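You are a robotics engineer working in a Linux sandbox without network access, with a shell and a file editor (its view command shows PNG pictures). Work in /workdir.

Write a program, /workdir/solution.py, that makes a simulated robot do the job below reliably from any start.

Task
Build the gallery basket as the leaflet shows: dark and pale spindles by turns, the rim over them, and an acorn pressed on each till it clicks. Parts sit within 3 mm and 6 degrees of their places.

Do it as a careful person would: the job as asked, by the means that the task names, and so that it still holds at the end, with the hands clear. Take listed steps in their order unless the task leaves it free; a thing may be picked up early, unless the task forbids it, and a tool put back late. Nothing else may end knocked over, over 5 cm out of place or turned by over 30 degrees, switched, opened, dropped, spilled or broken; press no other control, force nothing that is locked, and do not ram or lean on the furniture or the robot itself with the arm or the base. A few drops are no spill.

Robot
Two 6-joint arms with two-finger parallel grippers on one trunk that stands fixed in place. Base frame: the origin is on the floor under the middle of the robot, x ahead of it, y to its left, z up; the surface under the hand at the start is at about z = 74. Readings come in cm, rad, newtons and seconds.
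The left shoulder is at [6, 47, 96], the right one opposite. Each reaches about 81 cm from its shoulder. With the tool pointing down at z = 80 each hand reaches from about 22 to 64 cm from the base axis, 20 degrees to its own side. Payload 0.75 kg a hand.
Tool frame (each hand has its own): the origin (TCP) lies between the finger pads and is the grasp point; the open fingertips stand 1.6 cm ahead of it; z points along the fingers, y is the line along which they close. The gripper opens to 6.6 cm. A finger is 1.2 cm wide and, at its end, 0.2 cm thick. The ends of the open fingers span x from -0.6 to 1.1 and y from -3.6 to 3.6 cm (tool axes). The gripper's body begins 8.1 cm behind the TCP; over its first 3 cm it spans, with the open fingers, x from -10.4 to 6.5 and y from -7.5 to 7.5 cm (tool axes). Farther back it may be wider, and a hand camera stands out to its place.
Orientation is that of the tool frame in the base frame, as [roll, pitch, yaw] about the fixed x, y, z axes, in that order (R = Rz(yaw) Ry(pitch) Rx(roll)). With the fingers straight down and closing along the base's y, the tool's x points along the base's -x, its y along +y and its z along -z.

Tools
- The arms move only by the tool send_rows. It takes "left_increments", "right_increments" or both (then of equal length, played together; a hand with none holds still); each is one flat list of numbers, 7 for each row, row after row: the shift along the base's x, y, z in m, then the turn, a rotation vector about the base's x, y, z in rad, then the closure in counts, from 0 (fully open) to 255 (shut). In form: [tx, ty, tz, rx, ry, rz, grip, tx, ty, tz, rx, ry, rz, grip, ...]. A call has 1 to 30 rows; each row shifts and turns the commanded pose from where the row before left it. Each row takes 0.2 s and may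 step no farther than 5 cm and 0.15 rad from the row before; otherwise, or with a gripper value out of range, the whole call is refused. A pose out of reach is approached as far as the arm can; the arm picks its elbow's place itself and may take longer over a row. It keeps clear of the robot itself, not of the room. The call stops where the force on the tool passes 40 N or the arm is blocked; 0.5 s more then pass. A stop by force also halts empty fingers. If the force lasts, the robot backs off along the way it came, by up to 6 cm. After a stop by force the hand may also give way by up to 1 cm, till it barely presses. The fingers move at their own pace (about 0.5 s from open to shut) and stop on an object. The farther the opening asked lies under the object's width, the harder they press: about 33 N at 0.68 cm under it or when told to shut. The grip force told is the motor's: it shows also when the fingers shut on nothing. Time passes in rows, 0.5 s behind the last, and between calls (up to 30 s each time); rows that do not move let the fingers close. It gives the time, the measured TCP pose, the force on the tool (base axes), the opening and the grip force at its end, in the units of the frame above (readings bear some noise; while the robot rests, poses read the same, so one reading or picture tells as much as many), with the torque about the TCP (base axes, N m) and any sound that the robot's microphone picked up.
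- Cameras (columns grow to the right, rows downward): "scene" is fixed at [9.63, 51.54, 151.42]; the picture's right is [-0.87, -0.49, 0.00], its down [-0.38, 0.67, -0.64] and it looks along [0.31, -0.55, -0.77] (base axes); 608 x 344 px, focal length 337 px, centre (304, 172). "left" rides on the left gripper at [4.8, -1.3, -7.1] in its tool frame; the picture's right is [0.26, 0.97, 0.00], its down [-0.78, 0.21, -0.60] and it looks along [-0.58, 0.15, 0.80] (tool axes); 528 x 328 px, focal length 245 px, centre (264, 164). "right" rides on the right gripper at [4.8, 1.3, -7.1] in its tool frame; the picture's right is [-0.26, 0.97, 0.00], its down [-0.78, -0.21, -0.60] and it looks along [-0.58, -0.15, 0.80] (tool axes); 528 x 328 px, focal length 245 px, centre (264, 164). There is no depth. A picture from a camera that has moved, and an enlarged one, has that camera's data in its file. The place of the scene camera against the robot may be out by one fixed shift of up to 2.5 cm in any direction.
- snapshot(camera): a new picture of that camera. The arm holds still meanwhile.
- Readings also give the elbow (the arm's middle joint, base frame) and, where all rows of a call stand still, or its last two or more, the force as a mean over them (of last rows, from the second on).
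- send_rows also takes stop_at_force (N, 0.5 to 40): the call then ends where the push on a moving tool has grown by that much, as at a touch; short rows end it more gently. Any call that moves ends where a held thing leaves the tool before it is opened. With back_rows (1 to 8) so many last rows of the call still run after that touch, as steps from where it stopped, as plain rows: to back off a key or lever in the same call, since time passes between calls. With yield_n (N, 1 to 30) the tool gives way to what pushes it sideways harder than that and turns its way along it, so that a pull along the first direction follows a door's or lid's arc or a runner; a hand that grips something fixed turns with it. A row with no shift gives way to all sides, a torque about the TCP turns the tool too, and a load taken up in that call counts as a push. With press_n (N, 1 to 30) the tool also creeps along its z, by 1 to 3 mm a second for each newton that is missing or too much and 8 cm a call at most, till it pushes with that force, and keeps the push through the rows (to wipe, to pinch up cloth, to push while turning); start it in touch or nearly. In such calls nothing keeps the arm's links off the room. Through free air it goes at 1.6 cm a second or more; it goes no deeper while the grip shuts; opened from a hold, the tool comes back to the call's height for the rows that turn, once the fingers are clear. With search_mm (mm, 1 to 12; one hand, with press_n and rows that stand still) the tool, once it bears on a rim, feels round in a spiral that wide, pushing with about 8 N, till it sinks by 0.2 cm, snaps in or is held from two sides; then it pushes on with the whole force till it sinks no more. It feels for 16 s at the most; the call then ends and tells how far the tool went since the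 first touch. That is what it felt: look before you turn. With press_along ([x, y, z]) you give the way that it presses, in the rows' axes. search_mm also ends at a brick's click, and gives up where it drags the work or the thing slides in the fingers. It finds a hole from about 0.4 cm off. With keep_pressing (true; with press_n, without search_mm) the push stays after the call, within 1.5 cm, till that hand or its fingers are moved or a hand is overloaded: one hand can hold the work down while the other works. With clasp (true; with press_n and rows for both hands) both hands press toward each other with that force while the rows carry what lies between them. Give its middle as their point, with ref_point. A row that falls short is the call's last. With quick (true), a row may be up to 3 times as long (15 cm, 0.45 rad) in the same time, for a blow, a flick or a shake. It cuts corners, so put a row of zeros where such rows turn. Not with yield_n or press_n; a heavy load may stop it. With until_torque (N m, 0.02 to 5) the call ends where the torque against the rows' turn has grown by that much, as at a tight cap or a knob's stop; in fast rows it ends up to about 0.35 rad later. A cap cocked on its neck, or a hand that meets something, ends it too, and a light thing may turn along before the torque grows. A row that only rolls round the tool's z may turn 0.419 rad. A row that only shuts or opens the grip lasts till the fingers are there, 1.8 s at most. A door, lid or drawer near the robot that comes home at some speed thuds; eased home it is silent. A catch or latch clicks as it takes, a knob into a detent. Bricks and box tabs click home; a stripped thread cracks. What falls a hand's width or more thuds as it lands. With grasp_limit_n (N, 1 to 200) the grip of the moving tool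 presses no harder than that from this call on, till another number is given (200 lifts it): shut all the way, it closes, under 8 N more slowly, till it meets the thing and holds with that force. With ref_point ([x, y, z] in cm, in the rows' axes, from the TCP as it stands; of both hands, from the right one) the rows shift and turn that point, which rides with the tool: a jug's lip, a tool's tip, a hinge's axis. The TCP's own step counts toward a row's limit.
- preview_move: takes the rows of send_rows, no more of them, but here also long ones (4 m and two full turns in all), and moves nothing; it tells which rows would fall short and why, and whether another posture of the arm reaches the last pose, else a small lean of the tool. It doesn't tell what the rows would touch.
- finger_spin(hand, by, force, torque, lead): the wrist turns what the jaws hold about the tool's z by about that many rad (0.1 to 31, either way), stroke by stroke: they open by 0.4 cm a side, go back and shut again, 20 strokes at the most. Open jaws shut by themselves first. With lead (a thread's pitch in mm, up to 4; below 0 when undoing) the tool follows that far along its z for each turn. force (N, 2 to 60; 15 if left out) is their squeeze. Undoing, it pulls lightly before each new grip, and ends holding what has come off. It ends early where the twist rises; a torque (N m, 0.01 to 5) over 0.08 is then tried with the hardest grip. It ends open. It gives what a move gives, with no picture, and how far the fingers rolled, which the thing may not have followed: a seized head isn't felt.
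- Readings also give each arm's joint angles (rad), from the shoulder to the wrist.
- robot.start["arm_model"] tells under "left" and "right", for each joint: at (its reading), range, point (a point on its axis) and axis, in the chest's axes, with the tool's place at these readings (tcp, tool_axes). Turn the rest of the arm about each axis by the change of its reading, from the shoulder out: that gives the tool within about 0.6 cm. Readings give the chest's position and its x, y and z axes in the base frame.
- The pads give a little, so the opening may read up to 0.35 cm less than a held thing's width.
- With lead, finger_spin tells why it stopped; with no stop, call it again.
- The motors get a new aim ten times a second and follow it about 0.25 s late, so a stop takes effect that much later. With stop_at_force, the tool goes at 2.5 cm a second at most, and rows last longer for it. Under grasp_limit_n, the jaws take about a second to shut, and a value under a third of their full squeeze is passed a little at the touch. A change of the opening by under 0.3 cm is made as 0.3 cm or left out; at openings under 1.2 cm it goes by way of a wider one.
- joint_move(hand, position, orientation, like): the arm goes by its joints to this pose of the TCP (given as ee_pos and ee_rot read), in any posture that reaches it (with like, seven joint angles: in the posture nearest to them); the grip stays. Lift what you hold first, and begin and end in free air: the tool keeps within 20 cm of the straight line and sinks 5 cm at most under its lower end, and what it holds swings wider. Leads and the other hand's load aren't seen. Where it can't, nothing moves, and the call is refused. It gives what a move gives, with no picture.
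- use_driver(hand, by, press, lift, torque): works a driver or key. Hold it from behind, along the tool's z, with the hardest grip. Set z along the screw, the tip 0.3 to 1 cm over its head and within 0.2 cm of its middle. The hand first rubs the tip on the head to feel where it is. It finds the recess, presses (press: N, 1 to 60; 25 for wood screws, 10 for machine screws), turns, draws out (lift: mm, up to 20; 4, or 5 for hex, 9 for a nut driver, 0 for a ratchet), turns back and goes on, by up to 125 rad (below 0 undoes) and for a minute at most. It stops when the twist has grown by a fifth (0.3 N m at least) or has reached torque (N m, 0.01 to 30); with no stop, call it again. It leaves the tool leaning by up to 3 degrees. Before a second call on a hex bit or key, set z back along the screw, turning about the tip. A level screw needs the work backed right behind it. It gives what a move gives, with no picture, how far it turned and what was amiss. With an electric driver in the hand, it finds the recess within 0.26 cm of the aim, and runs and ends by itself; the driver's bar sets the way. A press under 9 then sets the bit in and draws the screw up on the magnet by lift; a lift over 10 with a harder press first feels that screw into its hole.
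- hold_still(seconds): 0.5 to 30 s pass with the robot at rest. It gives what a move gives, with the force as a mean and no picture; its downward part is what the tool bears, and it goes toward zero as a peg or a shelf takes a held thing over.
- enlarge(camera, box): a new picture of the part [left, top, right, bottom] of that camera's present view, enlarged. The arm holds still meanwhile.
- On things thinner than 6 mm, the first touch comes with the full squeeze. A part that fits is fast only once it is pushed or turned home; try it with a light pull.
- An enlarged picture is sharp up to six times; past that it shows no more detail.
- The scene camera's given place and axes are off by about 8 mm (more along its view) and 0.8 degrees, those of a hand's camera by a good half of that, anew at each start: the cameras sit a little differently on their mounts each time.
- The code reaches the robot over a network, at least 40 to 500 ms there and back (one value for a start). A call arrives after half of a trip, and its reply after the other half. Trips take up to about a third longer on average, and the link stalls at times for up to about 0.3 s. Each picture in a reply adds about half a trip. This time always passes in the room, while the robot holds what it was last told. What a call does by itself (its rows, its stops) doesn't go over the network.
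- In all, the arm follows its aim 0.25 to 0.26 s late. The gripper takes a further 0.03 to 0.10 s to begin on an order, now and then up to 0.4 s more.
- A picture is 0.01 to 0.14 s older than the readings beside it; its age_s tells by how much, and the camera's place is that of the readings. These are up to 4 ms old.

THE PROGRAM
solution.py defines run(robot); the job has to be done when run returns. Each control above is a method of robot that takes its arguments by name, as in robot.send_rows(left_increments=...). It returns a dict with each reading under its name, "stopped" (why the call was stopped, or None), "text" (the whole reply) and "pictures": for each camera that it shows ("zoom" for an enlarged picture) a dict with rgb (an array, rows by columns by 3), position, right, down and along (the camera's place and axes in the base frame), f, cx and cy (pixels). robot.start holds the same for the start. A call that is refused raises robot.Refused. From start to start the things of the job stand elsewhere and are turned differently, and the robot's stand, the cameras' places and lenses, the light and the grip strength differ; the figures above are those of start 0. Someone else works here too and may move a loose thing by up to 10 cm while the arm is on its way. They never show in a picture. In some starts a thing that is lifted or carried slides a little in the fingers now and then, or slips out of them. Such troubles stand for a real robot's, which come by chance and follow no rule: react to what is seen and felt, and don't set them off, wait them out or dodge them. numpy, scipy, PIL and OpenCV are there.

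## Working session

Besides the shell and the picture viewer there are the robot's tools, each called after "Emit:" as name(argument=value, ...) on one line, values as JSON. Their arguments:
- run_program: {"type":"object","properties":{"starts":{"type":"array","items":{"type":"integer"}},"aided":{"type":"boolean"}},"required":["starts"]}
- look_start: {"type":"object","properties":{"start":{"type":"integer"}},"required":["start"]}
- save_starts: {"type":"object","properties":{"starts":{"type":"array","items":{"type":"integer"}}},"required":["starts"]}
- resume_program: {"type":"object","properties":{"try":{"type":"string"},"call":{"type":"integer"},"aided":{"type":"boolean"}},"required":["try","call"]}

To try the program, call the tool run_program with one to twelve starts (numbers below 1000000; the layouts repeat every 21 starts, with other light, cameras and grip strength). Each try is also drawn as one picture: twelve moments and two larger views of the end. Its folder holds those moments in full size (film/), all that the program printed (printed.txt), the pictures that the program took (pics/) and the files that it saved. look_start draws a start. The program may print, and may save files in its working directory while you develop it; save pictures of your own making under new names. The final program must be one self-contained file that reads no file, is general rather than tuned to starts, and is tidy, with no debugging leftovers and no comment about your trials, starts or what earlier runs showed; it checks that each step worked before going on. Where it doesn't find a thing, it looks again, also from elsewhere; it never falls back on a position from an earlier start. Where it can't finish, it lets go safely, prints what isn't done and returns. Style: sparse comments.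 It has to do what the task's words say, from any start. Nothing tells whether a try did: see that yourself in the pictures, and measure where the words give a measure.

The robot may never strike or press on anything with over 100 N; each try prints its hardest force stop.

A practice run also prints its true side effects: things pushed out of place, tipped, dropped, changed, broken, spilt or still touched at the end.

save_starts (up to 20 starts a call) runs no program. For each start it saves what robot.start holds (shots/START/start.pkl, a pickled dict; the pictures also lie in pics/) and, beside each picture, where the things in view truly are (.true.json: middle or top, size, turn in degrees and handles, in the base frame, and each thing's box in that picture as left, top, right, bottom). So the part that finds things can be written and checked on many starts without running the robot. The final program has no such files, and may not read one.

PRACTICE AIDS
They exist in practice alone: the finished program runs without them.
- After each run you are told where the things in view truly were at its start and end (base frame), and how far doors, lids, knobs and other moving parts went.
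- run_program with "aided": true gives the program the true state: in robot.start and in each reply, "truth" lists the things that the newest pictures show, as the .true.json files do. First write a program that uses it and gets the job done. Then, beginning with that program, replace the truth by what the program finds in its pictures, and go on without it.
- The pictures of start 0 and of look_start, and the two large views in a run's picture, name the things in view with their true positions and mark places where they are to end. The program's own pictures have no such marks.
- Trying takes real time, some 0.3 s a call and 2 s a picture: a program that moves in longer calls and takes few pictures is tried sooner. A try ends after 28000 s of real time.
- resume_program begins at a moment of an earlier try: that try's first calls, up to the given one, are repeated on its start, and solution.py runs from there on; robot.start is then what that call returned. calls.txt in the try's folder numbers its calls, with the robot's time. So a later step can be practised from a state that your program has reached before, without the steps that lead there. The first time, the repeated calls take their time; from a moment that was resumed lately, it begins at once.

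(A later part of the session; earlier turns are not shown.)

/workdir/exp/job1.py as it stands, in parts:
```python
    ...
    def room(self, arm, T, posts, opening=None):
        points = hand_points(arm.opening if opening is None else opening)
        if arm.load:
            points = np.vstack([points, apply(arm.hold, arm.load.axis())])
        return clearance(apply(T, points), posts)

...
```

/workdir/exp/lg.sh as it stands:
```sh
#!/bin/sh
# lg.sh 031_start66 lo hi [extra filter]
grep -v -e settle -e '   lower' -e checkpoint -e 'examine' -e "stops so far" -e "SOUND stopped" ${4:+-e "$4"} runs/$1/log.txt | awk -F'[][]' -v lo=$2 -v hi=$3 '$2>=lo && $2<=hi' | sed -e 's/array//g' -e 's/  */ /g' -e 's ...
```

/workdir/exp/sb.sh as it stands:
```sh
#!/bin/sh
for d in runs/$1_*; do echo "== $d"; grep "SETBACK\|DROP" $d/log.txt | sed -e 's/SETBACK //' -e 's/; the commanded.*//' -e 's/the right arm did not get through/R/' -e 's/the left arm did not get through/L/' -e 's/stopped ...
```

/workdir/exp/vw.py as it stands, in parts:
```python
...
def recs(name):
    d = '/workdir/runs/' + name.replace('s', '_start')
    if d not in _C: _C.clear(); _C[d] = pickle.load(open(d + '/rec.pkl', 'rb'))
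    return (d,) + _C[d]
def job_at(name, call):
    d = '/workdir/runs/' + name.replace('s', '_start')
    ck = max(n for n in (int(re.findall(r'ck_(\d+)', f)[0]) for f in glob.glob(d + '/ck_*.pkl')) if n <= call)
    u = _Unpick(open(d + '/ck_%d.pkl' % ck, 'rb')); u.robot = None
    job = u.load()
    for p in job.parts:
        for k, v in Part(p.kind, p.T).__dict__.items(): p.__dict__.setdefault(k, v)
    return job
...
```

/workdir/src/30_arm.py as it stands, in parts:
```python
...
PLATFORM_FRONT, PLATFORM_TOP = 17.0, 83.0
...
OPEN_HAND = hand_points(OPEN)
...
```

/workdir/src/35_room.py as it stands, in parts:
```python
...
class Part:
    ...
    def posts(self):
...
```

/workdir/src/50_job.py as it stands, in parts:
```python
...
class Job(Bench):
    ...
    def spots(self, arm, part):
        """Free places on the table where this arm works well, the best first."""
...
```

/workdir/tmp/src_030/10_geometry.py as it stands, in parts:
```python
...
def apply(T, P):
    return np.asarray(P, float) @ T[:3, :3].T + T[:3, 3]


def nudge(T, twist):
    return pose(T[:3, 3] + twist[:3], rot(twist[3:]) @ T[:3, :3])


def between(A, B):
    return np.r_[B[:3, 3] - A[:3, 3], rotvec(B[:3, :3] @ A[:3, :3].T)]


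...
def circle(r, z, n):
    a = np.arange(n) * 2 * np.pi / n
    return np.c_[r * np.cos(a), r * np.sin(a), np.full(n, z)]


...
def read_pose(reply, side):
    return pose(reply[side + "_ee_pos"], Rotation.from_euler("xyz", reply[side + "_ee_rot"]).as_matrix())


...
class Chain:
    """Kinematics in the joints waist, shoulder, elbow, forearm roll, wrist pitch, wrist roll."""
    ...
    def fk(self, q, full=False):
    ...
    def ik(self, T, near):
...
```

```bash
cd /workdir && exp/sb.sh 031 10 | head -90; ls runs/031_start15 | head -5; grep -n "DROP" runs/031_start15/log.txt
```

```text
== runs/031_start12
[260] DROP [ 47.29 -11.87  94.26]
[262] the dark part slipped out of the fingers
[336] the dark part does not go all the way down
[627] the rim part does not go all the way down
== runs/031_start13
[91] the acorn part is not where it was
[437] DROP [46.06 21.47 94.65]
[439] the pale part slipped out of the fingers
[610] L: out of reach
[755] the rim part does not go all the way down
[875] the part would not go into its place
== runs/031_start14
[301] DROP [ 59.8  -15.16  85.69]
[303] the dark part slipped out of the fingers
[382] the dark part cannot be taken where it lies
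== runs/031_start15
[69] the dish part is not where it was
[438] DROP [47.25 10.43 92.38]
[440] the pale part slipped out of the fingers
== runs/031_start16
[777] DROP [ 34.1 -20.5  85.8]
[779] the acorn part slipped out of the fingers
[814] the acorn part cannot be taken where it lies
== runs/031_start55
== runs/031_start57
[398] the rim part is not where it was
[885] R: : the held thing left the tool
[1041] an acorn did not click
[1055] R: : the held thing left the tool
[1183] an acorn did not click
== runs/031_start58
[521] the acorn part is not where it was
[753] an acorn is not on its peg
== runs/031_start62
[411] the pale part does not go all the way down
[726] R: : the held thing left the tool
[727] the acorn part slipped out of the fingers
[865] an acorn did not click
[1271] the acorn part did not stay in its place
[1410] an acorn is not on its peg
== runs/031_start66
[96] R: out of reach
[107] the acorn part is not where it was
[291] R: out of reach
[340] the right hand did not get to its place
[362] R: out of reach
[456] R: : the force on the tool passed its limit at 40 N (the reading
[458] R: out of reach
== runs/031_start67
[97] the acorn part is not where it was
[1056] an acorn is not on its peg
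== runs/031_start72
[67] the acorn part is not where it was
[157] the acorn part cannot be taken where it lies
[793] the part in the fingers is not to be seen
[1121] an acorn did not click
calls.txt
ck_1014.pkl
ck_103.pkl
ck_1041.pkl
ck_1063.pkl
228:[438] DROP [47.25 10.43 92.38]
```

```bash
cd /workdir && exp/lg.sh 031_start15 436 600
```

```text
[438] DROP [47.25 10.43 92.38]
[439] SOUND heard thud
[440] SETBACK the pale part slipped out of the fingers
[471] search pale [[56.1, 8.4, 74.8, -0.9, 0.5, 0.0], [62.0, 30.0, 74.9, 0.0, 0.0, 1.0]] 1
[471] plan pale [62.09 29.78 74.9 ] [0. 0. 1.] cost 0.09 ('left', ([ 0.09, -0.03, -1. ]), ([37.7 , 6.62, 74.71]))
[475] refit pale [-0.12 -0. 0.01 0. 0. -0. ] share 0.78 n 154
[478] refit pale [-0. -0.08 0.03 -0. -0. 0. ] share 0.79 n 156
[485] at grip [-0.08 -0.07 -0.03 0. 0.01 -0.01]
[486] gripped 0.66 [-0.04 -0.07 0.01 0. 0.01 -0. ]
[491] basket [-0.02 0.07 -0.02 -0.01 0. -0. ] share 0.69 n 195 doubt 0.025
[492] in hand [-0. -0.01 0.06 -0. -0. 0. ] shares [0.81] 169
[499] hover [ 0.11 -0.07 0.28]
[501] entered 0
[502] seated 0.04344385225664382
[506] check pale [ 0.04 0.02 0.02 0.01 -0. 0. ] share 0.97 n 185
[511] refit pale [ 0. -0. 0. 0. 0. 0.] share 0.93 n 178
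[511] plan pale [48.32 12.97 74.86] [ 0.84 -0.55 -0.02] cost inf None
[511] plan pale [48.32 12.97 74.86] [ 0.84 -0.55 -0.02] cost inf None
[511] plan pale [48.32 12.97 74.86] [ 0.84 -0.55 -0.02] cost inf None
[511] plan pale [48.32 12.97 74.86] [ 0.84 -0.55 -0.02] cost 1.11 ('left', ([ 0.38, -0.25, -0.89]), ([48.32, 12.97, 74.86]))
[514] refit pale [-0.12 0.11 -0.15 -0.01 -0.01 0. ] share 0.97 n 173
[519] refit pale [ 0.07 -0.04 0.03 0. 0. -0. ] share 0.97 n 197
[522] at grip [-0. 0.13 -0.03 0. 0. 0.01]
[523] gripped 0.64 [ 0.08 -0.01 -0.01 0. 0. 0.01]
[536] refit pale [ 0.01 0. -0.03 -0. -0. -0. ] share 0.94 n 189
[536] plan pale [48.57 13.75 74.72] [ 0.83 -0.56 -0.01] cost inf None
[536] plan pale [48.57 13.75 74.72] [ 0.83 -0.56 -0.01] cost inf None
[536] plan pale [48.57 13.75 74.72] [ 0.83 -0.56 -0.01] cost inf None
[536] plan pale [48.57 13.75 74.72] [ 0.83 -0.56 -0.01] cost 1.40 ('left', ([ 0.19, -0.13, -0.97]), ([48.57, 13.75, 74.72]))
[539] refit pale [-0.1 0.05 -0.11 -0.01 -0.01 0. ] share 0.98 n 182
[543] refit pale [ 0.03 0. 0.02 0. 0. -0. ] share 0.98 n 207
[550] at grip [ 0.1 0.07 -0.01 0. 0. 0. ]
[551] gripped 0.66 [ 0.04 0.08 -0.06 0.01 0. 0. ]
[565] refit pale [-0.01 -0. 0.04 0. 0. 0. ] share 0.95 n 197
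[565] plan pale [48.44 13.74 74.62] [ 0.83 -0.55 -0.01] cost inf None
[565] plan pale [48.44 13.74 74.62] [ 0.83 -0.55 -0.01] cost inf None
[565] plan pale [48.44 13.74 74.62] [ 0.83 -0.55 -0.01] cost inf None
[565] plan pale [48.44 13.74 74.62] [ 0.83 -0.55 -0.01] cost 1.39 ('left', ([ 0.2 , -0.13, -0.97]), ([48.44, 13.74, 74.62]))
[568] refit pale [-0.06 0.02 -0.04 -0. -0.01 0. ] share 0.96 n 195
[572] refit pale [ 0.04 0.01 -0.01 0. 0. -0. ] share 0.98 n 206
[576] at grip [-0.07 -0.13 -0.02 0. 0. 0.01]
[577] gripped 0.66 [-0.02 -0.21 -0.03 -0. 0. 0.01]
[590] refit pale [-0.01 0.01 0.04 0. 0. -0. ] share 0.96 n 184
[590] plan pale [48.47 13.74 74.58] [ 0.84 -0.54 0. ] cost inf None
[590] plan pale [48.47 13.74 74.58] [ 0.84 -0.54 0. ] cost inf None
[590] plan pale [48.47 13.74 74.58] [ 0.84 -0.54 0. ] cost inf None
[590] plan pale [48.47 13.74 74.58] [ 0.84 -0.54 0. ] cost 1.37 ('left', ([ 0.21, -0.13, -0.97]), ([48.47, 13.74, 74.58]))
[593] refit pale [-0.02 0.07 -0. -0. -0. -0. ] share 0.98 n 196
[596] refit pale [-0. -0.02 0.05 0. 0. -0. ] share 0.99 n 208
[600] at grip [-0.03 0.01 0.06 0. 0. 0.01]
```

```bash
cd /workdir && cat exp/vw.py; ls runs/031_start15 | grep ck_ | sort -t_ -k2 -n | head -30 | tr '\n' ' '
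```

```text
import sys, glob, pickle, os, re
os.chdir('/workdir/tmp')
exec(compile(''.join(open(f).read() for f in sorted(glob.glob('/workdir/src/*.py')) + ['/workdir/exp/dev.py']), 'src', 'exec'))
def log(*a): print(*a)
_C = {}
def recs(name):
    d = '/workdir/runs/' + name.replace('s', '_start')
    if d not in _C: _C.clear(); _C[d] = pickle.load(open(d + '/rec.pkl', 'rb'))
    return (d,) + _C[d]
def job_at(name, call):
    d = '/workdir/runs/' + name.replace('s', '_start')
    ck = max(n for n in (int(re.findall(r'ck_(\d+)', f)[0]) for f in glob.glob(d + '/ck_*.pkl')) if n <= call)
    u = _Unpick(open(d + '/ck_%d.pkl' % ck, 'rb')); u.robot = None
    job = u.load()
    for p in job.parts:
        for k, v in Part(p.kind, p.T).__dict__.items(): p.__dict__.setdefault(k, v)
    return job
def get(name, call, job=None):
    d, start, rec, base = recs(name)
    job = job or job_at(name, call)
    i = call - base - 1
    while not rec[i][2]['pictures']: i -= 1
    side = rec[i][1]['camera']; arm = getattr(job, side)
    p = dict(list(rec[i][2]['pictures'].values())[0]); p['rgb'] = cv2.imdecode(p['rgb'], 1)
    while rec[i][0] != 'send_rows' or side + '_increments' not in rec[i][1]: i -= 1
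    arm.reply = rec[i][2]; ja = arm.reply[side + '_joint angles']
    arm.q = arm.chain.ik(read_pose(arm.reply, side), np.array([0, 0, 0, ja[4], 0, ja[6]]) * -arm.sign)
    view = View(p, arm.tool() @ arm.true_mount(), arm.tool(), arm.opening, np.median(arm.casts or [np.zeros(3)], 0))
    view.arm, view.q = arm, arm.q
    return job, view
def draw(view, part, T, text=''):
    im = view.rgb[..., ::-1].copy()
    for P, N, k in part.edges(apply(inv(T), view.eye), 3 / view.scale(T[:3, 3])):
        P = apply(T, P)
        for uv in view.project(P[view.sees(P)]): cv2.circle(im, tuple(np.round(uv).astype(int)), 0, (0, 255, 0))
    cv2.putText(im, text, (2, 12), 0, 0.45, (0, 255, 255))
    return cv2.resize(im, (528, 328))
def sheet(ims, cols=3, scale=1):
    ims = ims + [np.zeros_like(ims[0])] * (-len(ims) % cols)
    cv2.imwrite('/workdir/tmp/a.png', cv2.resize(np.vstack([np.hstack(ims[k:k + cols]) for k in range(0, len(ims), cols)]), None, fx=scale, fy=scale, interpolation=cv2.INTER_AREA))
ck_62.pkl ck_70.pkl ck_103.pkl ck_156.pkl ck_203.pkl ck_215.pkl ck_232.pkl ck_247.pkl ck_280.pkl ck_295.pkl ck_324.pkl ck_338.pkl ck_362.pkl ck_373.pkl ck_395.pkl ck_408.pkl ck_422.pkl ck_436.pkl ck_440.pkl ck_471.pkl ck_487.pkl ck_506.pkl ck_531.pkl ck_560.pkl ck_585.pkl ck_610.pkl ck_634.pkl ck_658.pkl ck_682.pkl ck_709.pkl 
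```

```bash
cd /workdir && ls runs/031_start15/film | head -20; ls runs/ | grep 031; ls runs/031_start15 | grep -v ck_
```

```text
00_0s.png
01_50s.png
02_142s.png
03_223s.png
04_453s.png
05_692s.png
06_947s.png
07_1167s.png
08_1592s.png
09_1956s.png
10_2532s.png
11_2719s.png
031_start12
031_start13
031_start14
031_start15
031_start16
031_start55
031_start57
031_start58
031_start62
031_start66
031_start67
031_start72
calls.txt
errors.pkl
film
film.png
log.txt
pics
printed.txt
rec.pkl
solution.py
```

```bash
cd /workdir && cat > tmp/t.py <<'E'
exec(open('/workdir/exp/vw.py').read())
job = job_at('031s15', 531)
for p in job.parts: print(p.kind, p.T[:3,3], p.T[:3,2], p.seat)
print(job.site, job.room.front, job.room.left)
part = [p for p in job.parts if p.kind=='pale' and not p.upright][0]
for arm in job.arms: print(arm.side, job.spots(arm, part))
im = np.full((720, 1320, 3), 255, np.uint8)
for x,y,r,t in job.posts():
    cv2.circle(im, (int((66-y)*10), int((86-x)*10)), max(int(r*10),1), (0,int(min(255,(t-74)*10)),200), -1)
cv2.imwrite('/workdir/tmp/a.png', cv2.resize(im, None, fx=0.6, fy=0.6))
E
python3 tmp/t.py
```

```text
dish [37.26 -1.04 73.98] [0.   0.01 1.  ] None
rim [41.86 19.96 74.  ] [0. 0. 1.] None
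dark [32.11  4.75 74.66] [0.   0.01 1.  ] 3
dark [42.41 -6.83 74.7 ] [0.   0.01 1.  ] 7
dark [31.47 -6.19 74.72] [0.   0.01 1.  ] 5
dark [43.05  4.11 74.64] [0.   0.01 1.  ] 1
pale [36.81 -8.78 74.72] [0.   0.01 1.  ] 6
pale [29.52 -0.59 74.7 ] [0.   0.01 1.  ] 4
pale [37.71  6.7  74.64] [0.   0.01 1.  ] 2
acorn [ 58.4 -13.6  74. ] [0. 0. 1.] None
acorn [ 49.6 -37.6  74. ] [0. 0. 1.] None
acorn [ 44.8 -43.6  74. ] [0. 0. 1.] None
acorn [ 42.  -32.8  74. ] [0. 0. 1.] None
acorn [ 35.6 -46.8  74. ] [0. 0. 1.] None
acorn [ 47.6 -22.8  74. ] [0. 0. 1.] None
acorn [ 31.2 -25.6  74. ] [0. 0. 1.] None
acorn [ 29.6 -32.8  74. ] [0. 0. 1.] None
pale [48.14 13.32 74.84] [ 0.84 -0.55 -0.02] None
[37.5 -1.  74. ] 26.0 39.0
left []
right [array([ 46., -54.,  74.]), array([ 54., -48.,  74.]), array([ 44., -60.,  74.]), array([ 60., -46.,  74.]), array([ 38., -56.,  74.])]
```

View /workdir/tmp/a.png

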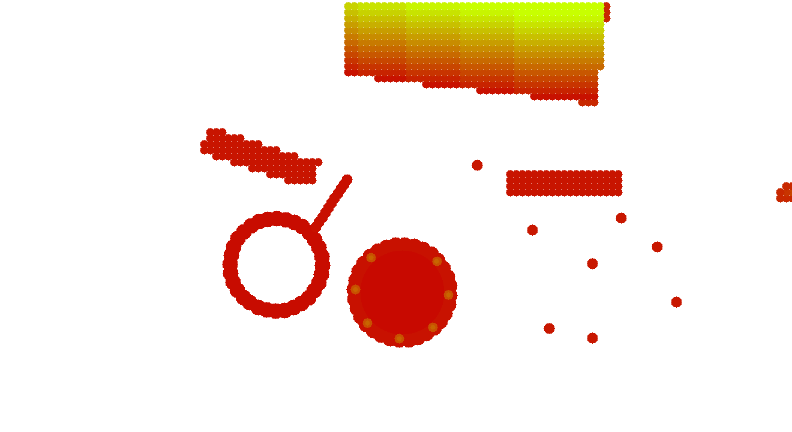

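```bash
cd /workdir && grep -h "out of reach" runs/031_start66/log.txt runs/031_start13/log.txt | grep SOUND | cut -c1-600 | head -8; grep -h STOP runs/031_start66/log.txt | cut -c1-600 | head -3; exp/lg.sh 031_start66 60 365 | head -120
```

```text
[96] SOUND right hand out of reach, approached as far as the arm can row 29 (row 29: the arm would meet the robot's body; short by 0.8 cm and 0.087 rad)
[291] SOUND right hand out of reach, approached as far as the arm can row 21 (row 21: the arm would meet the robot's body; short by 0.6 cm and 0.087 rad)
[297] SOUND right hand out of reach, approached as far as the arm can row 22 (row 22: the arm would meet the robot's body; short by 1.2 cm and 0.105 rad)
[336] SOUND right hand out of reach, approached as far as the arm can row 15 (row 15: the arm is stretched; short by 3.4 cm and 0.035 rad)
[362] SOUND right hand out of reach, approached as far as the arm can row 7 (row 7: the arm is stretched; short by 1.1 cm and 0.017 rad)
[363] SOUND right hand out of reach, approached as far as the arm can row 1 (row 1: the arm is stretched; short by 1.0 cm and 0.017 rad)
[364] SOUND right hand out of reach, approached as far as the arm can row 1 (row 1: the arm is stretched; short by 0.9 cm and 0.017 rad)
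[395] SOUND right hand out of reach, approached as far as the arm can row 10 (row 10: the arm is stretched; short by 4.1 cm and 0.07 rad)
[456] STOP stopped in row 2 (right hand): the force on the tool passed its limit at 40 N (the readings are from after the stop); the commanded pose is now the measured one
[61] rack dark [0.88 0.83 0.77 0.73] [ 54. -15. 54.71 -29.98]
[61] rack pale [0.64 0.58 0.62 0.66] [54.5 38. 61.26 24.61]
[61] begin dish [43.42 7.37 74. ] rim [37.39 35.33 74. ] site [36.5 -1. 74. ] acorns [[47.6, -8.0], [60.0, 11.2], [37.2, -19.6], [36.4, -10.0], [58.4, -1.6], [45.2, -18.0
[64] refit acorn [-0. -0. 0.01 0. 0. 0. ] share 0.96 n 141
[64] plan acorn [46.89 -8.08 75.02] [ 1. -0.09 -0.01] cost inf None
[64] plan acorn [46.89 -8.08 75.02] [ 1. -0.09 -0.01] cost 0.11 ('right', ([ 0.01, 0.17, -0.98]), ([ 44.87, -35.61, 74.94]))
[69] refit acorn [ 0.05 0.03 -0.02 -0. -0.02 -0. ] share 0.99 n 122
[71] refit acorn [-0.01 0. -0.01 -0. -0. -0. ] share 0.99 n 122
[77] at grip [ 0.02 0.02 0.07 -0. 0. 0. ]
[78] gripped 2.29 [-0.01 -0.07 -0.08 -0.01 0.01 0. ]
[94] refit acorn [-0. -0. 0.02 -0. 0. 0. ] share 0.99 n 130
[94] plan acorn [37.11 -9.8 75.03] [-0.85 -0.53 0.01] cost 2.80 ('right', ([ 0.68, 0.12, -0.73]), ([ 46., -26., 74.]))
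[96] SOUND right hand out of reach, approached as far as the arm can row 29 (row 29: the arm would meet the robot's body; short by 0.8 cm and 0.087 rad)
[96] SETBACK the right arm did not get through: out of reach
[102] refit acorn [-0.02 -0.01 0.02 -0. 0. 0. ] share 0.96 n 128
[102] plan acorn [59.25 -1.14 75. ] [-0.84 -0.55 0. ] cost 1.34 ('right', ([ 0.66, 0.29, -0.69]), ([ 40., -28., 74.]))
[107] refit acorn [0. 0. 0. 0. 0. 0.] share 0.00 n 0
[107] SETBACK the acorn part is not where it was
[139] search acorn [[58.8, -1.6, 74.0, 0.0, 0.0, 1.0], [60.0, 11.2, 74.0, 0.0, 0.0, 1.0], [36.4, -10.4, 74.0, 0.0, 0.0, 1.0], [46.0, -36.0, 74.0, 0.0, 0.0, 1.0], [44.4, -
[141] refit acorn [-0.02 -0.01 0.02 -0. 0. 0. ] share 0.98 n 130
[141] plan acorn [59.27 -1.18 75. ] [-0.84 -0.55 0.01] cost 1.34 ('right', ([ 0.66, 0.29, -0.69]), ([ 40., -28., 74.]))
[146] refit acorn [0. 0. 0. 0. 0. 0.] share 0.00 n 0
[146] SETBACK the acorn part is not where it was
[178] search acorn [[60.0, 11.2, 74.0, 0.0, 0.0, 1.0], [58.4, -1.6, 74.0, 0.0, 0.0, 1.0], [36.4, -10.0, 74.0, 0.0, 0.0, 1.0], [45.2, -18.0, 74.0, 0.0, 0.0, 1.0], [36.8, -
[180] refit acorn [-0.01 -0. 0.01 0. -0.01 0. ] share 0.96 n 128
[180] plan acorn [59.26 -1.19 75. ] [-0.84 -0.55 -0.02] cost 1.40 ('right', ([ 0.68, 0.3 , -0.67]), ([ 40., -28., 74.]))
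[185] refit acorn [0. 0. 0. 0. 0. 0.] share 0.00 n 0
[185] SETBACK the acorn part is not where it was
[217] search acorn [[60.0, 11.2, 74.0, 0.0, 0.0, 1.0], [36.4, -10.0, 74.0, 0.0, 0.0, 1.0], [58.8, -1.6, 74.0, 0.0, 0.0, 1.0], [36.8, -19.6, 74.0, 0.0, 0.0, 1.0], [45.2, -
[219] refit acorn [-0.02 -0.01 0.02 -0. 0. 0. ] share 0.98 n 132
[219] plan acorn [59.31 -1.14 75. ] [-0.84 -0.54 -0. ] cost 1.37 ('right', ([ 0.67, 0.29, -0.68]), ([ 40., -28., 74.]))
[224] refit acorn [-0.15 -0.07 -0.01 -0. 0. 0. ] share 0.00 n 0
[224] SETBACK the acorn part is not where it was
[256] search acorn [[58.8, -1.6, 74.0, 0.0, 0.0, 1.0], [60.0, 11.2, 74.0, 0.0, 0.0, 1.0], [36.0, -10.4, 74.0, 0.0, 0.0, 1.0], [46.0, -36.0, 74.0, 0.0, 0.0, 1.0], [44.4, -
[258] refit acorn [-0.01 -0.01 0.02 0. -0. -0. ] share 0.97 n 129
[258] plan acorn [59.31 -1.17 75. ] [-0.84 -0.55 -0.01] cost 1.37 ('right', ([ 0.67, 0.29, -0.68]), ([ 40., -28., 74.]))
[263] refit acorn [-0.1 -0.04 0. 0. 0. -0.02] share 0.97 n 35
[266] refit acorn [ 0.01 -0.01 -0.03 0. -0. 0.02] share 0.89 n 117
[272] at grip [ 0.12 0.04 0.12 0. -0.01 -0.01]
[273] gripped 1.74 [ 0.01 -0.01 -0.01 -0. -0.01 -0. ]
[289] refit acorn [-0. 0. -0. -0. 0. 0.] share 0.98 n 122
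[289] plan acorn [37.12 -9.79 75.03] [-0.85 -0.53 0.01] cost 3.83 ('right', ([ 0.68, 0.12, -0.72]), ([ 46., -26., 74.]))
[291] SOUND right hand out of reach, approached as far as the arm can row 21 (row 21: the arm would meet the robot's body; short by 0.6 cm and 0.087 rad)
[291] SETBACK the right arm did not get through: out of reach
[292] plan acorn [37.12 -9.79 75.03] [-0.85 -0.53 0.01] cost 0.05 ('right', ([-0.01, -0. , -1. ]), ([37.12, -9.79, 75.03]))
[295] refit acorn [-0. -0. -0.01 -0. 0. 0. ] share 0.98 n 113
[295] plan acorn [37.12 -9.78 75. ] [-0.85 -0.53 0.02] cost 4.76 ('right', ([ 0.67, 0.11, -0.74]), ([ 46., -26., 74.]))
[297] SOUND right hand out of reach, approached as far as the arm can row 22 (row 22: the arm would meet the robot's body; short by 1.2 cm and 0.105 rad)
[297] SETBACK the right arm did not get through: out of reach
[302] refit dish [-0.01 -0.02 -0.03 -0. -0. 0. ] share 0.92 n 315
[306] refit dish [ 0.03 0.06 0.03 0. 0. -0. ] share 0.92 n 109
[311] tow left floor 1.1221715741947975 [ 0.13 -0.15 -0.98] [ 0.1 -0.17 -0.98]
[336] SOUND right hand out of reach, approached as far as the arm can row 15 (row 15: the arm is stretched; short by 3.4 cm and 0.035 rad)
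[336] SETBACK the right arm did not get through: out of reach
[336] plan dark [ 54. -15. 74.9] [0. 0. 1.] cost 0.15 ('right', ([ 0.08, 0.06, -1. ]), ([31.96, 5.28, 74.7 ]))
[339] refit dark [ 0.24 0.05 0.07 -0. 0. 0. ] share 0.92 n 199
[340] SETBACK the right hand did not get to its place
[340] plan dark [ 54.24 -19.99 74.9 ] [0. 0. 1.] cost 0.10 ('right', ([ 0.09, 0.05, -1. ]), ([31.96, 5.28, 74.7 ]))
[343] refit dark [ 0.18 0.07 0.03 -0. 0. -0. ] share 0.71 n 132
[349] refit dark [-0.04 -0.04 0.04 -0. 0. 0. ] share 0.71 n 136
[358] at grip [ 0.31 0.44 1.11 0.03 -0.02 0.01]
[359] gripped 0.64 [ 0.36 0.38 1.08 0.03 -0.02 0.01]
[362] SOUND right hand out of reach, approached as far as the arm can row 7 (row 7: the arm is stretched; short by 1.1 cm and 0.017 rad)
[362] SETBACK the right arm did not get through: out of reach
[363] SOUND right hand out of reach, approached as far as the arm can row 1 (row 1: the arm is stretched; short by 1.0 cm and 0.017 rad)
[363] SETBACK the right arm did not get through: out of reach
[364] SOUND right hand out of reach, approached as far as the arm can row 1 (row 1: the arm is stretched; short by 0.9 cm and 0.017 rad)
[364] SETBACK the right arm did not get through: out of reach
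```

```bash
cd /workdir && cat > tmp/t.py <<'E'
exec(open('/workdir/exp/vw.py').read())
np.set_printoptions(precision=3)
for c in (62, 91, 96, 107, 139, 146, 224, 286, 291, 297, 336, 340, 359):
    job = job_at('031s66', c); a = job.right
    print(c, 'q', a.q, 'lag', a.aim - a.q, between(a.chain.fk(a.q), a.chain.fk(a.aim)))
d, start, rec, base = recs('031s66')
print(rec[95][2]['text'][:1500])
print(np.array(rec[95][1]['right_increments']).reshape(-1,7)[-6:], len(rec[95][1]['right_increments'])/7)
E
python3 tmp/t.py; python3 exp/show.py 3 0.7 031s66:102,107,146,224,263,266
```

```text
62 q [ 0.041 -0.084  1.542 -0.106  1.667  0.035] lag [ 0.012 -0.017  0.035 -0.023 -0.022  0.017] [-0.355 -0.156 -0.537 -0.023 -0.007 -0.004]
91 q [ 0.326  0.707  1.603 -0.116  0.847 -0.927] lag [ 0.011 -0.02   0.002 -0.038 -0.036  0.045] [ 0.995  0.328  0.85  -0.004 -0.063 -0.005]
96 q [ 0.326  0.707  1.603 -0.116  0.847 -0.927] lag [ 0.011 -0.02   0.002 -0.038 -0.036  0.045] [ 0.995  0.328  0.85  -0.004 -0.063 -0.005]
107 q [ 1.227  0.615  1.774 -1.249  0.709 -1.604] lag [ 0.007  0.007 -0.003 -0.019 -0.003  0.012] [-0.172  0.429 -0.065  0.002 -0.008  0.015]
139 q [ 0.774  0.854  0.492 -0.06   1.712 -0.386] lag [-0.008 -0.078  0.182  0.018 -0.148 -0.031] [-0.1   -0.2   -1.269  0.039 -0.022  0.033]
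146 q [ 0.774  0.854  0.492 -0.06   1.712 -0.386] lag [-0.008 -0.078  0.182  0.018 -0.148 -0.031] [-0.1   -0.2   -1.269  0.039 -0.022  0.033]
224 q [ 0.903  0.713  0.759 -0.114  1.517  0.109] lag [ 0.003 -0.055  0.153 -0.002 -0.134 -0.018] [-0.366 -0.245 -1.747  0.022 -0.025  0.036]
286 q [0.192 0.851 1.617 0.666 1.144 0.733] lag [ 0.    -0.009  0.027  0.008 -0.066 -0.067] [ 0.305 -0.186 -0.63   0.005 -0.071  0.021]
291 q [0.192 0.851 1.617 0.666 1.144 0.733] lag [ 0.    -0.009  0.027  0.008 -0.066 -0.067] [ 0.305 -0.186 -0.63   0.005 -0.071  0.021]
297 q [ 1.184  0.622  1.775 -1.165  0.717 -1.409] lag [-0.    -0.007  0.054  0.037 -0.075 -0.032] [-1.643 -0.698 -1.771 -0.007  0.074  0.042]
336 q [0.76  1.025 0.077 0.138 1.703 1.119] lag [-0.086 -0.475  0.588 -0.152 -0.381 -0.162] [ 2.334 -8.521  9.334  0.03  -0.341 -0.022]
340 q [ 0.645  0.933  0.749 -0.24   1.23  -0.026] lag [-0.259 -0.325  0.267  0.351 -0.252 -0.489] [ 2.928 -8.468 10.468  0.273 -0.159  0.184]
359 q [ 0.645  0.933  0.749 -0.24   1.23  -0.026] lag [-0.259 -0.325  0.267  0.351 -0.252 -0.489] [ 2.928 -8.468 10.468  0.273 -0.159  0.184]
time: 163.3
left_ee_pos: [32.23, 46.78, 110.34]
left_ee_rot: [-3.087, -0.037, -3.095]
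left_wrist_force: [1.1, -0.2, 0.4]
left_torque: [-0.02, 0.07, -0.05]
left_grip_width: 6.61
left_grasp_force: 0.1
left_joint angles: [-0.033, -0.29, 0.0, 1.733, 0.056, 1.735, 0.023]
left_elbow: [3.19, 46.89, 126.49]
right_ee_pos: [32.79, -8.77, 80.72]
right_ee_rot: [2.696, -0.668, 0.838]
right_wrist_force: [2.1, 7.0, -4.3]
right_torque: [-0.12, -0.1, -0.18]
right_grip_width: 4.87
right_grasp_force: 0.0
right_joint angles: [1.223, 0.524, 0.0, 1.983, -1.356, 0.672, -1.463]
right_elbow: [12.9, -28.1, 119.0]
right hand out of reach, approached as far as the arm can: row 29 (row 29: the arm would meet the robot's body; short by 0.8 cm and 0.087 rad)
right joints allow a turn about the tool's z of: [0.0, -1.571]
chest position: [0.01, -0.01, 96.0]
chest axes: [[1.0, 0.0, 0.0], [0.0, 1.0, 0.0], [0.0, 0.0, 1.0]]
[[-0.006  0.002 -0.003 -0.055 -0.005  0.103 66.   ]
 [-0.007  0.002 -0.003 -0.055 -0.005  0.103 66.   ]
 [-0.008  0.001 -0.003 -0.056 -0.005  0.104 66.   ]
 [-0.008  0.001 -0.004 -0.056 -0.005  0.104 66.   ]
 [-0.008  0.    -0.003 -0.048 -0.005  0.089 66.   ]
 [-0.003  0.    -0.001 -0.02  -0.002  0.037 66.   ]] 30.0
```

View /workdir/tmp/a.png

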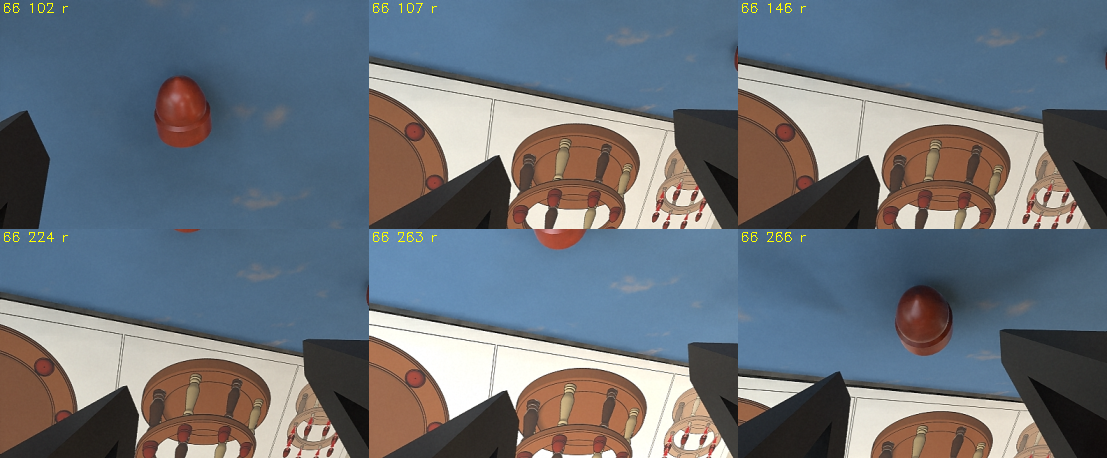

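```bash
cd /workdir && cat > tmp/t.py <<'E'
exec(open('/workdir/exp/vw.py').read())
np.set_printoptions(precision=3)
for name in ('031s55', '031s66'):
    d, start, rec, base = recs(name)
    side = 'right'
    ch = Chain(start, side)
    C = read_pose(start, side); q = np.zeros(6); k = 0
    for i, (n, kw, r) in enumerate(rec[:900 if name == '031s55' else 96]):
        if n == 'send_rows' and side + '_increments' in kw:
            rows = np.array(kw[side + '_increments']).reshape(-1, 7)
            for row in rows: C = nudge(C, np.r_[row[:3] * 100, row[3:6]])
            M = read_pose(r, side); q = ch.ik(M, q); qa = ch.ik(C, q)
            if len(rows) > 8:
                k += 1
                if name == '031s66' or k % 3 == 0: print(name, i + 1, len(rows), 'q', q.round(2), 'lag', qa - q, between(M, C)[:3].round(2))
E
python3 tmp/t.py | cut -c1-170
```

```text
031s55 35 21 q [ 0.82  1.01  0.62  0.21  1.35 -0.96] lag [ 0.003 -0.042  0.055 -0.014 -0.05  -0.003] [ 0.11 -0.1   0.76]
031s55 41 21 q [ 0.9   1.08  0.48 -0.01  1.35 -1.63] lag [ 0.002 -0.088  0.105 -0.013 -0.094  0.001] [0.17 0.   2.23]
031s55 47 20 q [ 0.01 -0.1   1.57 -0.05  1.67 -0.02] lag [ 0.008 -0.023  0.037 -0.023 -0.021  0.011] [-0.52 -0.24 -0.47]
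031s55 76 19 q [ 0.83  0.59  1.81 -0.09  0.77  2.55] lag [-0.017 -0.012  0.011  0.033 -0.031 -0.028] [0.3  0.13 0.19]
031s55 109 26 q [ 1.02  1.    0.99 -0.11  1.2   2.79] lag [-0.01  -0.042  0.024  0.026 -0.039 -0.011] [0.3  0.49 1.48]
031s55 170 21 q [ 1.17  0.96  0.62 -0.08  1.58  1.59] lag [-0.003  0.019 -0.028  0.013  0.006 -0.003] [ 0.05  0.39 -0.24]
031s55 176 9 q [ 1.33  0.57  1.45 -0.41  0.96  1.16] lag [ 0.004  0.02  -0.017 -0.007  0.015  0.007] [ 0.04  0.18 -0.41]
031s55 182 26 q [ 1.06  1.06  0.52  0.02  1.74 -0.07] lag [ 0.012 -0.011  0.032 -0.025 -0.028  0.009] [-0.17  0.05 -0.34]
031s55 489 18 q [ 0.7   1.06  0.7  -0.05  1.41 -0.01] lag [ 0.009  0.01  -0.005 -0.023 -0.015  0.01 ] [ 0.2   0.28 -0.38]
031s55 527 29 q [0.06 0.97 1.26 0.89 1.03 1.03] lag [-0.009  0.033 -0.043 -0.001  0.026 -0.006] [ 0.54 -0.22 -0.44]
031s55 555 27 q [ 0.38  0.58  1.74  0.2   0.84 -1.88] lag [-0.002  0.007  0.019  0.003 -0.064 -0.014] [ 0.44 -0.07 -0.7 ]
031s55 580 20 q [ 0.56  0.38  2.2  -0.06  0.53  0.96] lag [ 0.001  0.017 -0.007 -0.016 -0.015  0.013] [ 0.33  0.06 -0.36]
031s55 658 21 q [ 0.33  0.88  1.22 -0.09  0.99  1.23] lag [-0.007  0.025 -0.029 -0.001  0.013 -0.003] [ 0.45 -0.25 -0.5 ]
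031s55 733 10 q [ 0.66  0.55  1.83 -0.04  0.77  0.33] lag [ 0.01  -0.003 -0.002 -0.031 -0.011  0.034] [0.31 0.18 0.16]
031s55 789 23 q [ 0.08  0.77  1.77  0.84  1.16 -2.54] lag [-0.009 -0.023  0.027  0.034 -0.044 -0.054] [ 0.5  -0.15  0.18]
031s55 834 9 q [ 0.67  0.27  1.89 -0.17  1.19 -0.37] lag [ 0.006 -0.01   0.025 -0.027 -0.042  0.02 ] [ 0.18 -0.16 -0.35]
031s55 896 9 q [ 0.37  0.57  1.42 -0.17  1.35 -0.41] lag [ 0.007 -0.022  0.02  -0.027 -0.035  0.016] [ 0.31 -0.1   0.37]
031s66 3 15 q [-0.01 -0.09  1.56  0.02  1.68 -0.01] lag [ 0.007 -0.018  0.028 -0.019 -0.024  0.004] [-0.22 -0.18 -0.37]
031s66 33 13 q [ 1.16  0.96  0.7  -0.19  1.12  1.69] lag [-0.004  0.017 -0.026  0.021  0.002 -0.008] [ 0.07  0.44 -0.16]
031s66 35 21 q [ 0.82  0.85  0.93  0.18  1.2  -0.95] lag [ 0.004 -0.047  0.035 -0.019 -0.041  0.002] [ 0.2  -0.02  1.55]
031s66 37 9 q [ 1.09  0.47  1.6  -0.14  0.6   0.09] lag [ 0.01  -0.016  0.002 -0.049 -0.015  0.053] [0.14 0.29 0.93]
031s66 39 10 q [ 1.27  1.    0.68 -0.4   1.27  1.07] lag [ 0.003  0.029 -0.048 -0.003  0.029 -0.001] [ 0.07  0.33 -0.19]
031s66 41 21 q [ 0.9   1.12  0.4  -0.07  1.47 -1.59] lag [ 0.001 -0.046  0.101 -0.01  -0.096  0.006] [ 0.2   0.1  -0.27]
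031s66 43 12 q [ 0.93  0.89  0.98 -0.07  0.81 -2.67] lag [-0.004 -0.048  0.046  0.018 -0.074 -0.02 ] [0.16 0.35 1.89]
031s66 45 25 q [ 1.05  1.01  0.61 -0.07  1.37  0.04] lag [ 0.011  0.016 -0.021 -0.023  0.006  0.021] [-0.03  0.32 -0.23]
031s66 47 20 q [ 0.04 -0.08  1.54 -0.11  1.67  0.03] lag [ 0.012 -0.017  0.035 -0.023 -0.022  0.017] [-0.35 -0.16 -0.54]
031s66 63 18 q [ 0.83  1.07  0.73 -0.1   1.45  0.07] lag [ 0.01   0.033 -0.051 -0.019  0.013  0.012] [ 0.33  0.65 -0.36]
031s66 81 9 q [ 0.31  0.5   1.63 -0.1   0.81 -0.95] lag [ 0.009 -0.022  0.018 -0.044 -0.04   0.042] [ 0.4  -0.01  0.7 ]
031s66 92 9 q [ 0.96  0.88  0.93 -0.11  1.52  0.08] lag [ 0.013  0.014 -0.006 -0.019 -0.007  0.016] [-0.07  0.35 -0.49]
031s66 96 30 q [ 1.22  0.72  1.79 -1.35  0.67 -1.46] lag [ 0.006 -0.025  0.052 -0.138 -0.069  0.015] [-0.93  0.75  0.19]
```

```bash
cd /workdir && ls exp; grep -l preview_move exp/* 2>/dev/null; grep -h "robot's body" runs/0[23]*/log.txt 2>/dev/null | wc -l; grep -c "robot's body" runs/0[23]*/log.txt | grep -v ":0"
```

```text
a1.py
a2.py
a3.py
a4.py
a5.py
a6.py
a7.py
a8.py
a9.py
ac.sh
acs.py
base.py
dev.py
drop.py
ds.py
e1.py
e10.py
e2.py
e3.py
e4.py
e5.py
e6.py
e7.py
e8.py
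e9.py
ev.py
ev2.py
fit0.py
j1.py
j2.py
j3.py
job0.py
job1.py
jq.py
k1.py
lg.sh
lib1.py
m1.py
m10.py
m2.py
m3.py
m4.py
m5.py
m6.py
m7.py
m8.py
m9.py
n1.py
n2.py
off.py
p1.py
pk.py
plot.py
pushes.py
r1.py
r2.py
racks.py
rp.py
s1.py
sb.sh
show.py
t1.py
t2.py
vw.py
exp/n2.py
33
runs/024_start4/log.txt:27
runs/030_start66/log.txt:2
runs/031_start13/log.txt:1
runs/031_start66/log.txt:3
```

```bash
cd /workdir && cat exp/n2.py; grep -h "robot's body" runs/031_start13/log.txt runs/030_start66/log.txt | cut -c1-200; cat > tmp/t.py <<'E'
exec(open('/workdir/exp/vw.py').read())
np.set_printoptions(precision=2)
for name, calls in (('031s13', (610,)), ('031s66', (96, 291, 297))):
    d, start, rec, base = recs(name)
    for c in calls:
        n, kw, r = rec[c - 1]; side = 'left' if 'left_increments' in kw else 'right'
        ch = Chain(start, side); M = read_pose(r, side)
        print(name, c, side, 'tcp', M[:3,3], 'z', M[:3,2], 'x', M[:3,0], 'wrist', M[:3,3] - ch.hand * M[:3,2], 'elbow', r[side + '_elbow'], ch.hand)
E
python3 tmp/t.py
```

```text
def run(robot):
    import re
    robot = Recorder(robot)
    job = Job(robot)
    arm = job.right
    job.park(job.left); job.park(arm)
    first = True
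    def probe(w0, dw, R):
        nonlocal first
        here = arm.chain.fk(arm.aim)
        T0 = pose(np.array(w0, float) + arm.chain.hand * R[:, 2], R)
        d = between(here, T0)
        rows = [[*(d[:3] / 100), *d[3:], 0]] + [[*(np.array(dw) / 100), 0, 0, 0, 0]] * 28
        try: r = robot.preview_move(right_increments=[float(v) for row in rows for v in row])
        except robot.Refused as e: log('refused', e); return
        if first: log(r['text'], list(r)); first = False
        m = re.search(r'row (\d+): ([^;)]*)', r['text'])
        if m:
            k = int(m.group(1)) - 1; w = np.array(w0) + k * np.array(dw)
            log('wrist', w, 'z', R[:, 2], 'x', R[:, 0], 'row', k, m.group(2))
        else: log('free', w0, dw, r['text'][:100])
    for az, tilt in ((0.8, 0.0), (0.3, 0.8), (0.3 + np.pi, -0.8), (1.2, 0.8)):
        R = hand_axes(az, tilt)
        for y in (-8, -20):
            for z in (88, 92, 95, 97):
                probe((36, y, z), (-1, 0, 0), R)
            probe((10, y, 108), (0, 0, -0.7), R)
[610] SOUND left hand out of reach, approached as far as the arm can row 9 (row 9: the arm would meet the robot's body; short by 4.1 cm and 0.0 rad)
[95] SOUND right hand out of reach, approached as far as the arm can row 29 (row 29: the arm would meet the robot's body; short by 0.5 cm and 0.052 rad)
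[465] SOUND right hand out of reach, approached as far as the arm can row 24 (row 24: the arm would meet the robot's body; short by 0.9 cm and 0.105 rad)
031s13 610 left tcp [19.21 28.04 82.63] z [-0.01 -0.04 -1.  ] x [ 0.87 -0.49  0.01] wrist [ 19.35  28.87 102.59] elbow [8.52, 43.7, 126.29] 19.981413863888612
031s66 96 right tcp [32.79 -8.77 80.72] z [ 0.69  0.13 -0.71] x [0.53 0.58 0.62] wrist [ 18.92 -11.31  94.87] elbow [12.9, -28.1, 119.0] 19.971702481260827
031s66 291 right tcp [ 33.85 -10.53  80.38] z [ 0.67  0.05 -0.74] x [0.69 0.32 0.64] wrist [ 20.53 -11.58  95.23] elbow [13.59, -28.4, 119.08] 19.971702481260827
031s66 297 right tcp [ 31.15 -12.23  81.61] z [ 0.6   0.12 -0.79] x [0.73 0.3  0.61] wrist [ 19.09 -14.62  97.35] elbow [12.38, -31.21, 121.39] 19.971702481260827
```

View /workdir/runs/031_start66/film.png

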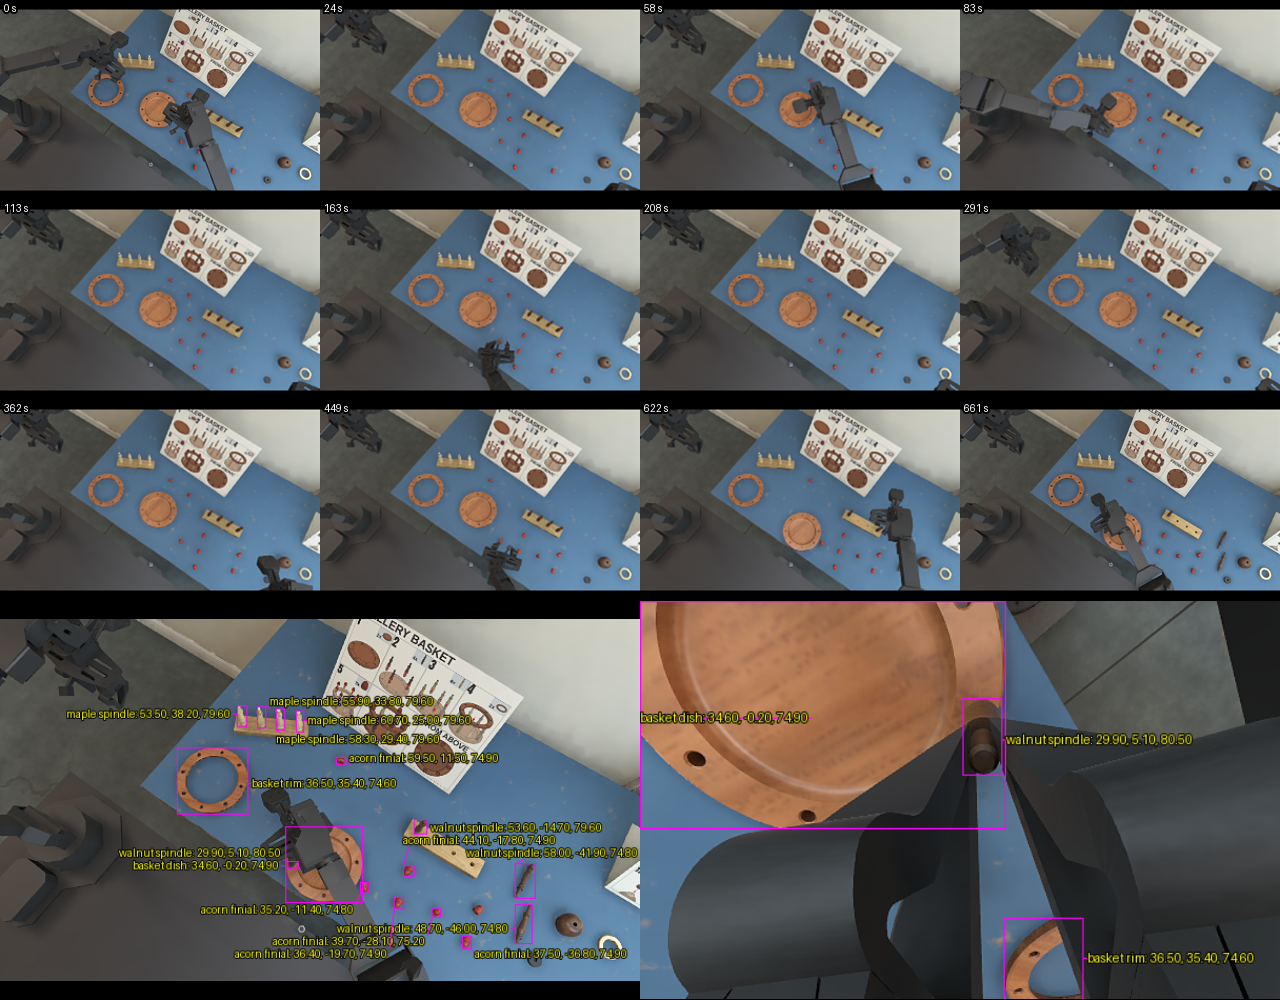

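```bash
cd /workdir && cat > tmp/t.py <<'E'
exec(open('/workdir/exp/vw.py').read())
np.set_printoptions(precision=2)
for name, calls in (('031s13', (610,)), ('031s66', (96, 291, 297)), ('030s66', (95, 465))):
    d, start, rec, base = recs(name)
    for c in calls:
        n, kw, r = rec[c - 1]; side = 'left' if 'left_increments' in kw else 'right'
        ch = Chain(start, side); M = read_pose(r, side)
        hull = apply(M, OPEN_HAND); off = np.maximum(hull[:, 0] - PLATFORM_FRONT, hull[:, 2] - PLATFORM_TOP)
        k = off.argmin()
        print(name, c, side, 'rows', len(kw[side + '_increments']) // 7, 'off %.2f' % off[k], hull[k], OPEN_HAND[k])
E
python3 tmp/t.py; exp/lg.sh 031_start13 590 625; ls runs | grep -v "^03[01]" | tr '\n' ' ' | cut -c1-1500
```

```text
031s13 610 left rows 19 off -0.25 [16.75 25.47 82.75] [-0.89  3.44  0.  ]
031s66 96 right rows 30 off -0.04 [ 16.96 -13.36  81.04] [-10.8  -4.  -11.8]
031s66 291 right rows 26 off 0.40 [ 17.4  -10.87  81.47] [-10.8  -4.  -11.8]
031s66 297 right rows 27 off 0.78 [ 17.78 -12.22  83.42] [-8.7 -4.  -9.5]
030s66 95 right rows 30 off -0.08 [ 16.92 -13.18  81.27] [-10.8  -4.  -11.8]
030s66 465 right rows 26 off 0.78 [ 17.78 -21.93  83.3 ] [-10.8   4.  -11.8]
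[594] basket [ 0.08 -0.01 0.13 -0. 0. 0. ] share 0.87 n 175 doubt 0.035
[595] in hand [-0.05 0. 0.03 -0. -0.01 -0. ] shares [0.78] 159
[600] hover [0.01 0.04 0.32]
[605] missed
[607] basket [ 0.19 -0.28 0.16 0. -0. 0. ] share 0.82 n 161 doubt 0.047
[608] in hand [ 0.12 -0.01 -0.02 0. 0.02 -0. ] shares [0.85] 179
[610] SOUND left hand out of reach, approached as far as the arm can row 9 (row 9: the arm would meet the robot's body; short by 4.1 cm and 0.0 rad)
[610] SETBACK the left arm did not get through: out of reach
[615] basket [-0.31 0.33 0.03 -0. 0. -0.01] share 0.49 n 77 doubt 0.080
[619] basket [-0.24 0.26 0.02 -0. -0. -0.01] share 0.75 n 113 doubt 0.042
[623] in hand [ 3.4 -0.01 -0.6 0. 0.41 -0. ] shares [0.15 0.88] 197
002_start1 003_start5 004_start5 005_start5 006_start5 007_start26 007_start5 008_start5 009_start5 010_start0 010_start1 010_start2 011_start0 011_start1 011_start10 011_start2 011_start3 011_start4 011_start6 011_start7 011_start8 011_start9 012_start2 012_start7 013_start7 014_start7 015_start7 016_start7 017_start10 017_start4 017_start7 018_start10 018_start4 018_start7 019_start10 020_start10 021_start10 022_start10 023_start10 023_start2 023_start4 023_start7 024_start4 025_start4 026_start10 026_start2 026_start4 026_start7 027_start10 028_start10 029_start42 029_start43 029_start44 029_start45 029_start46 029_start47 029_start48 029_start49 029_start50 029_start51 029_start52 029_start53 
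```

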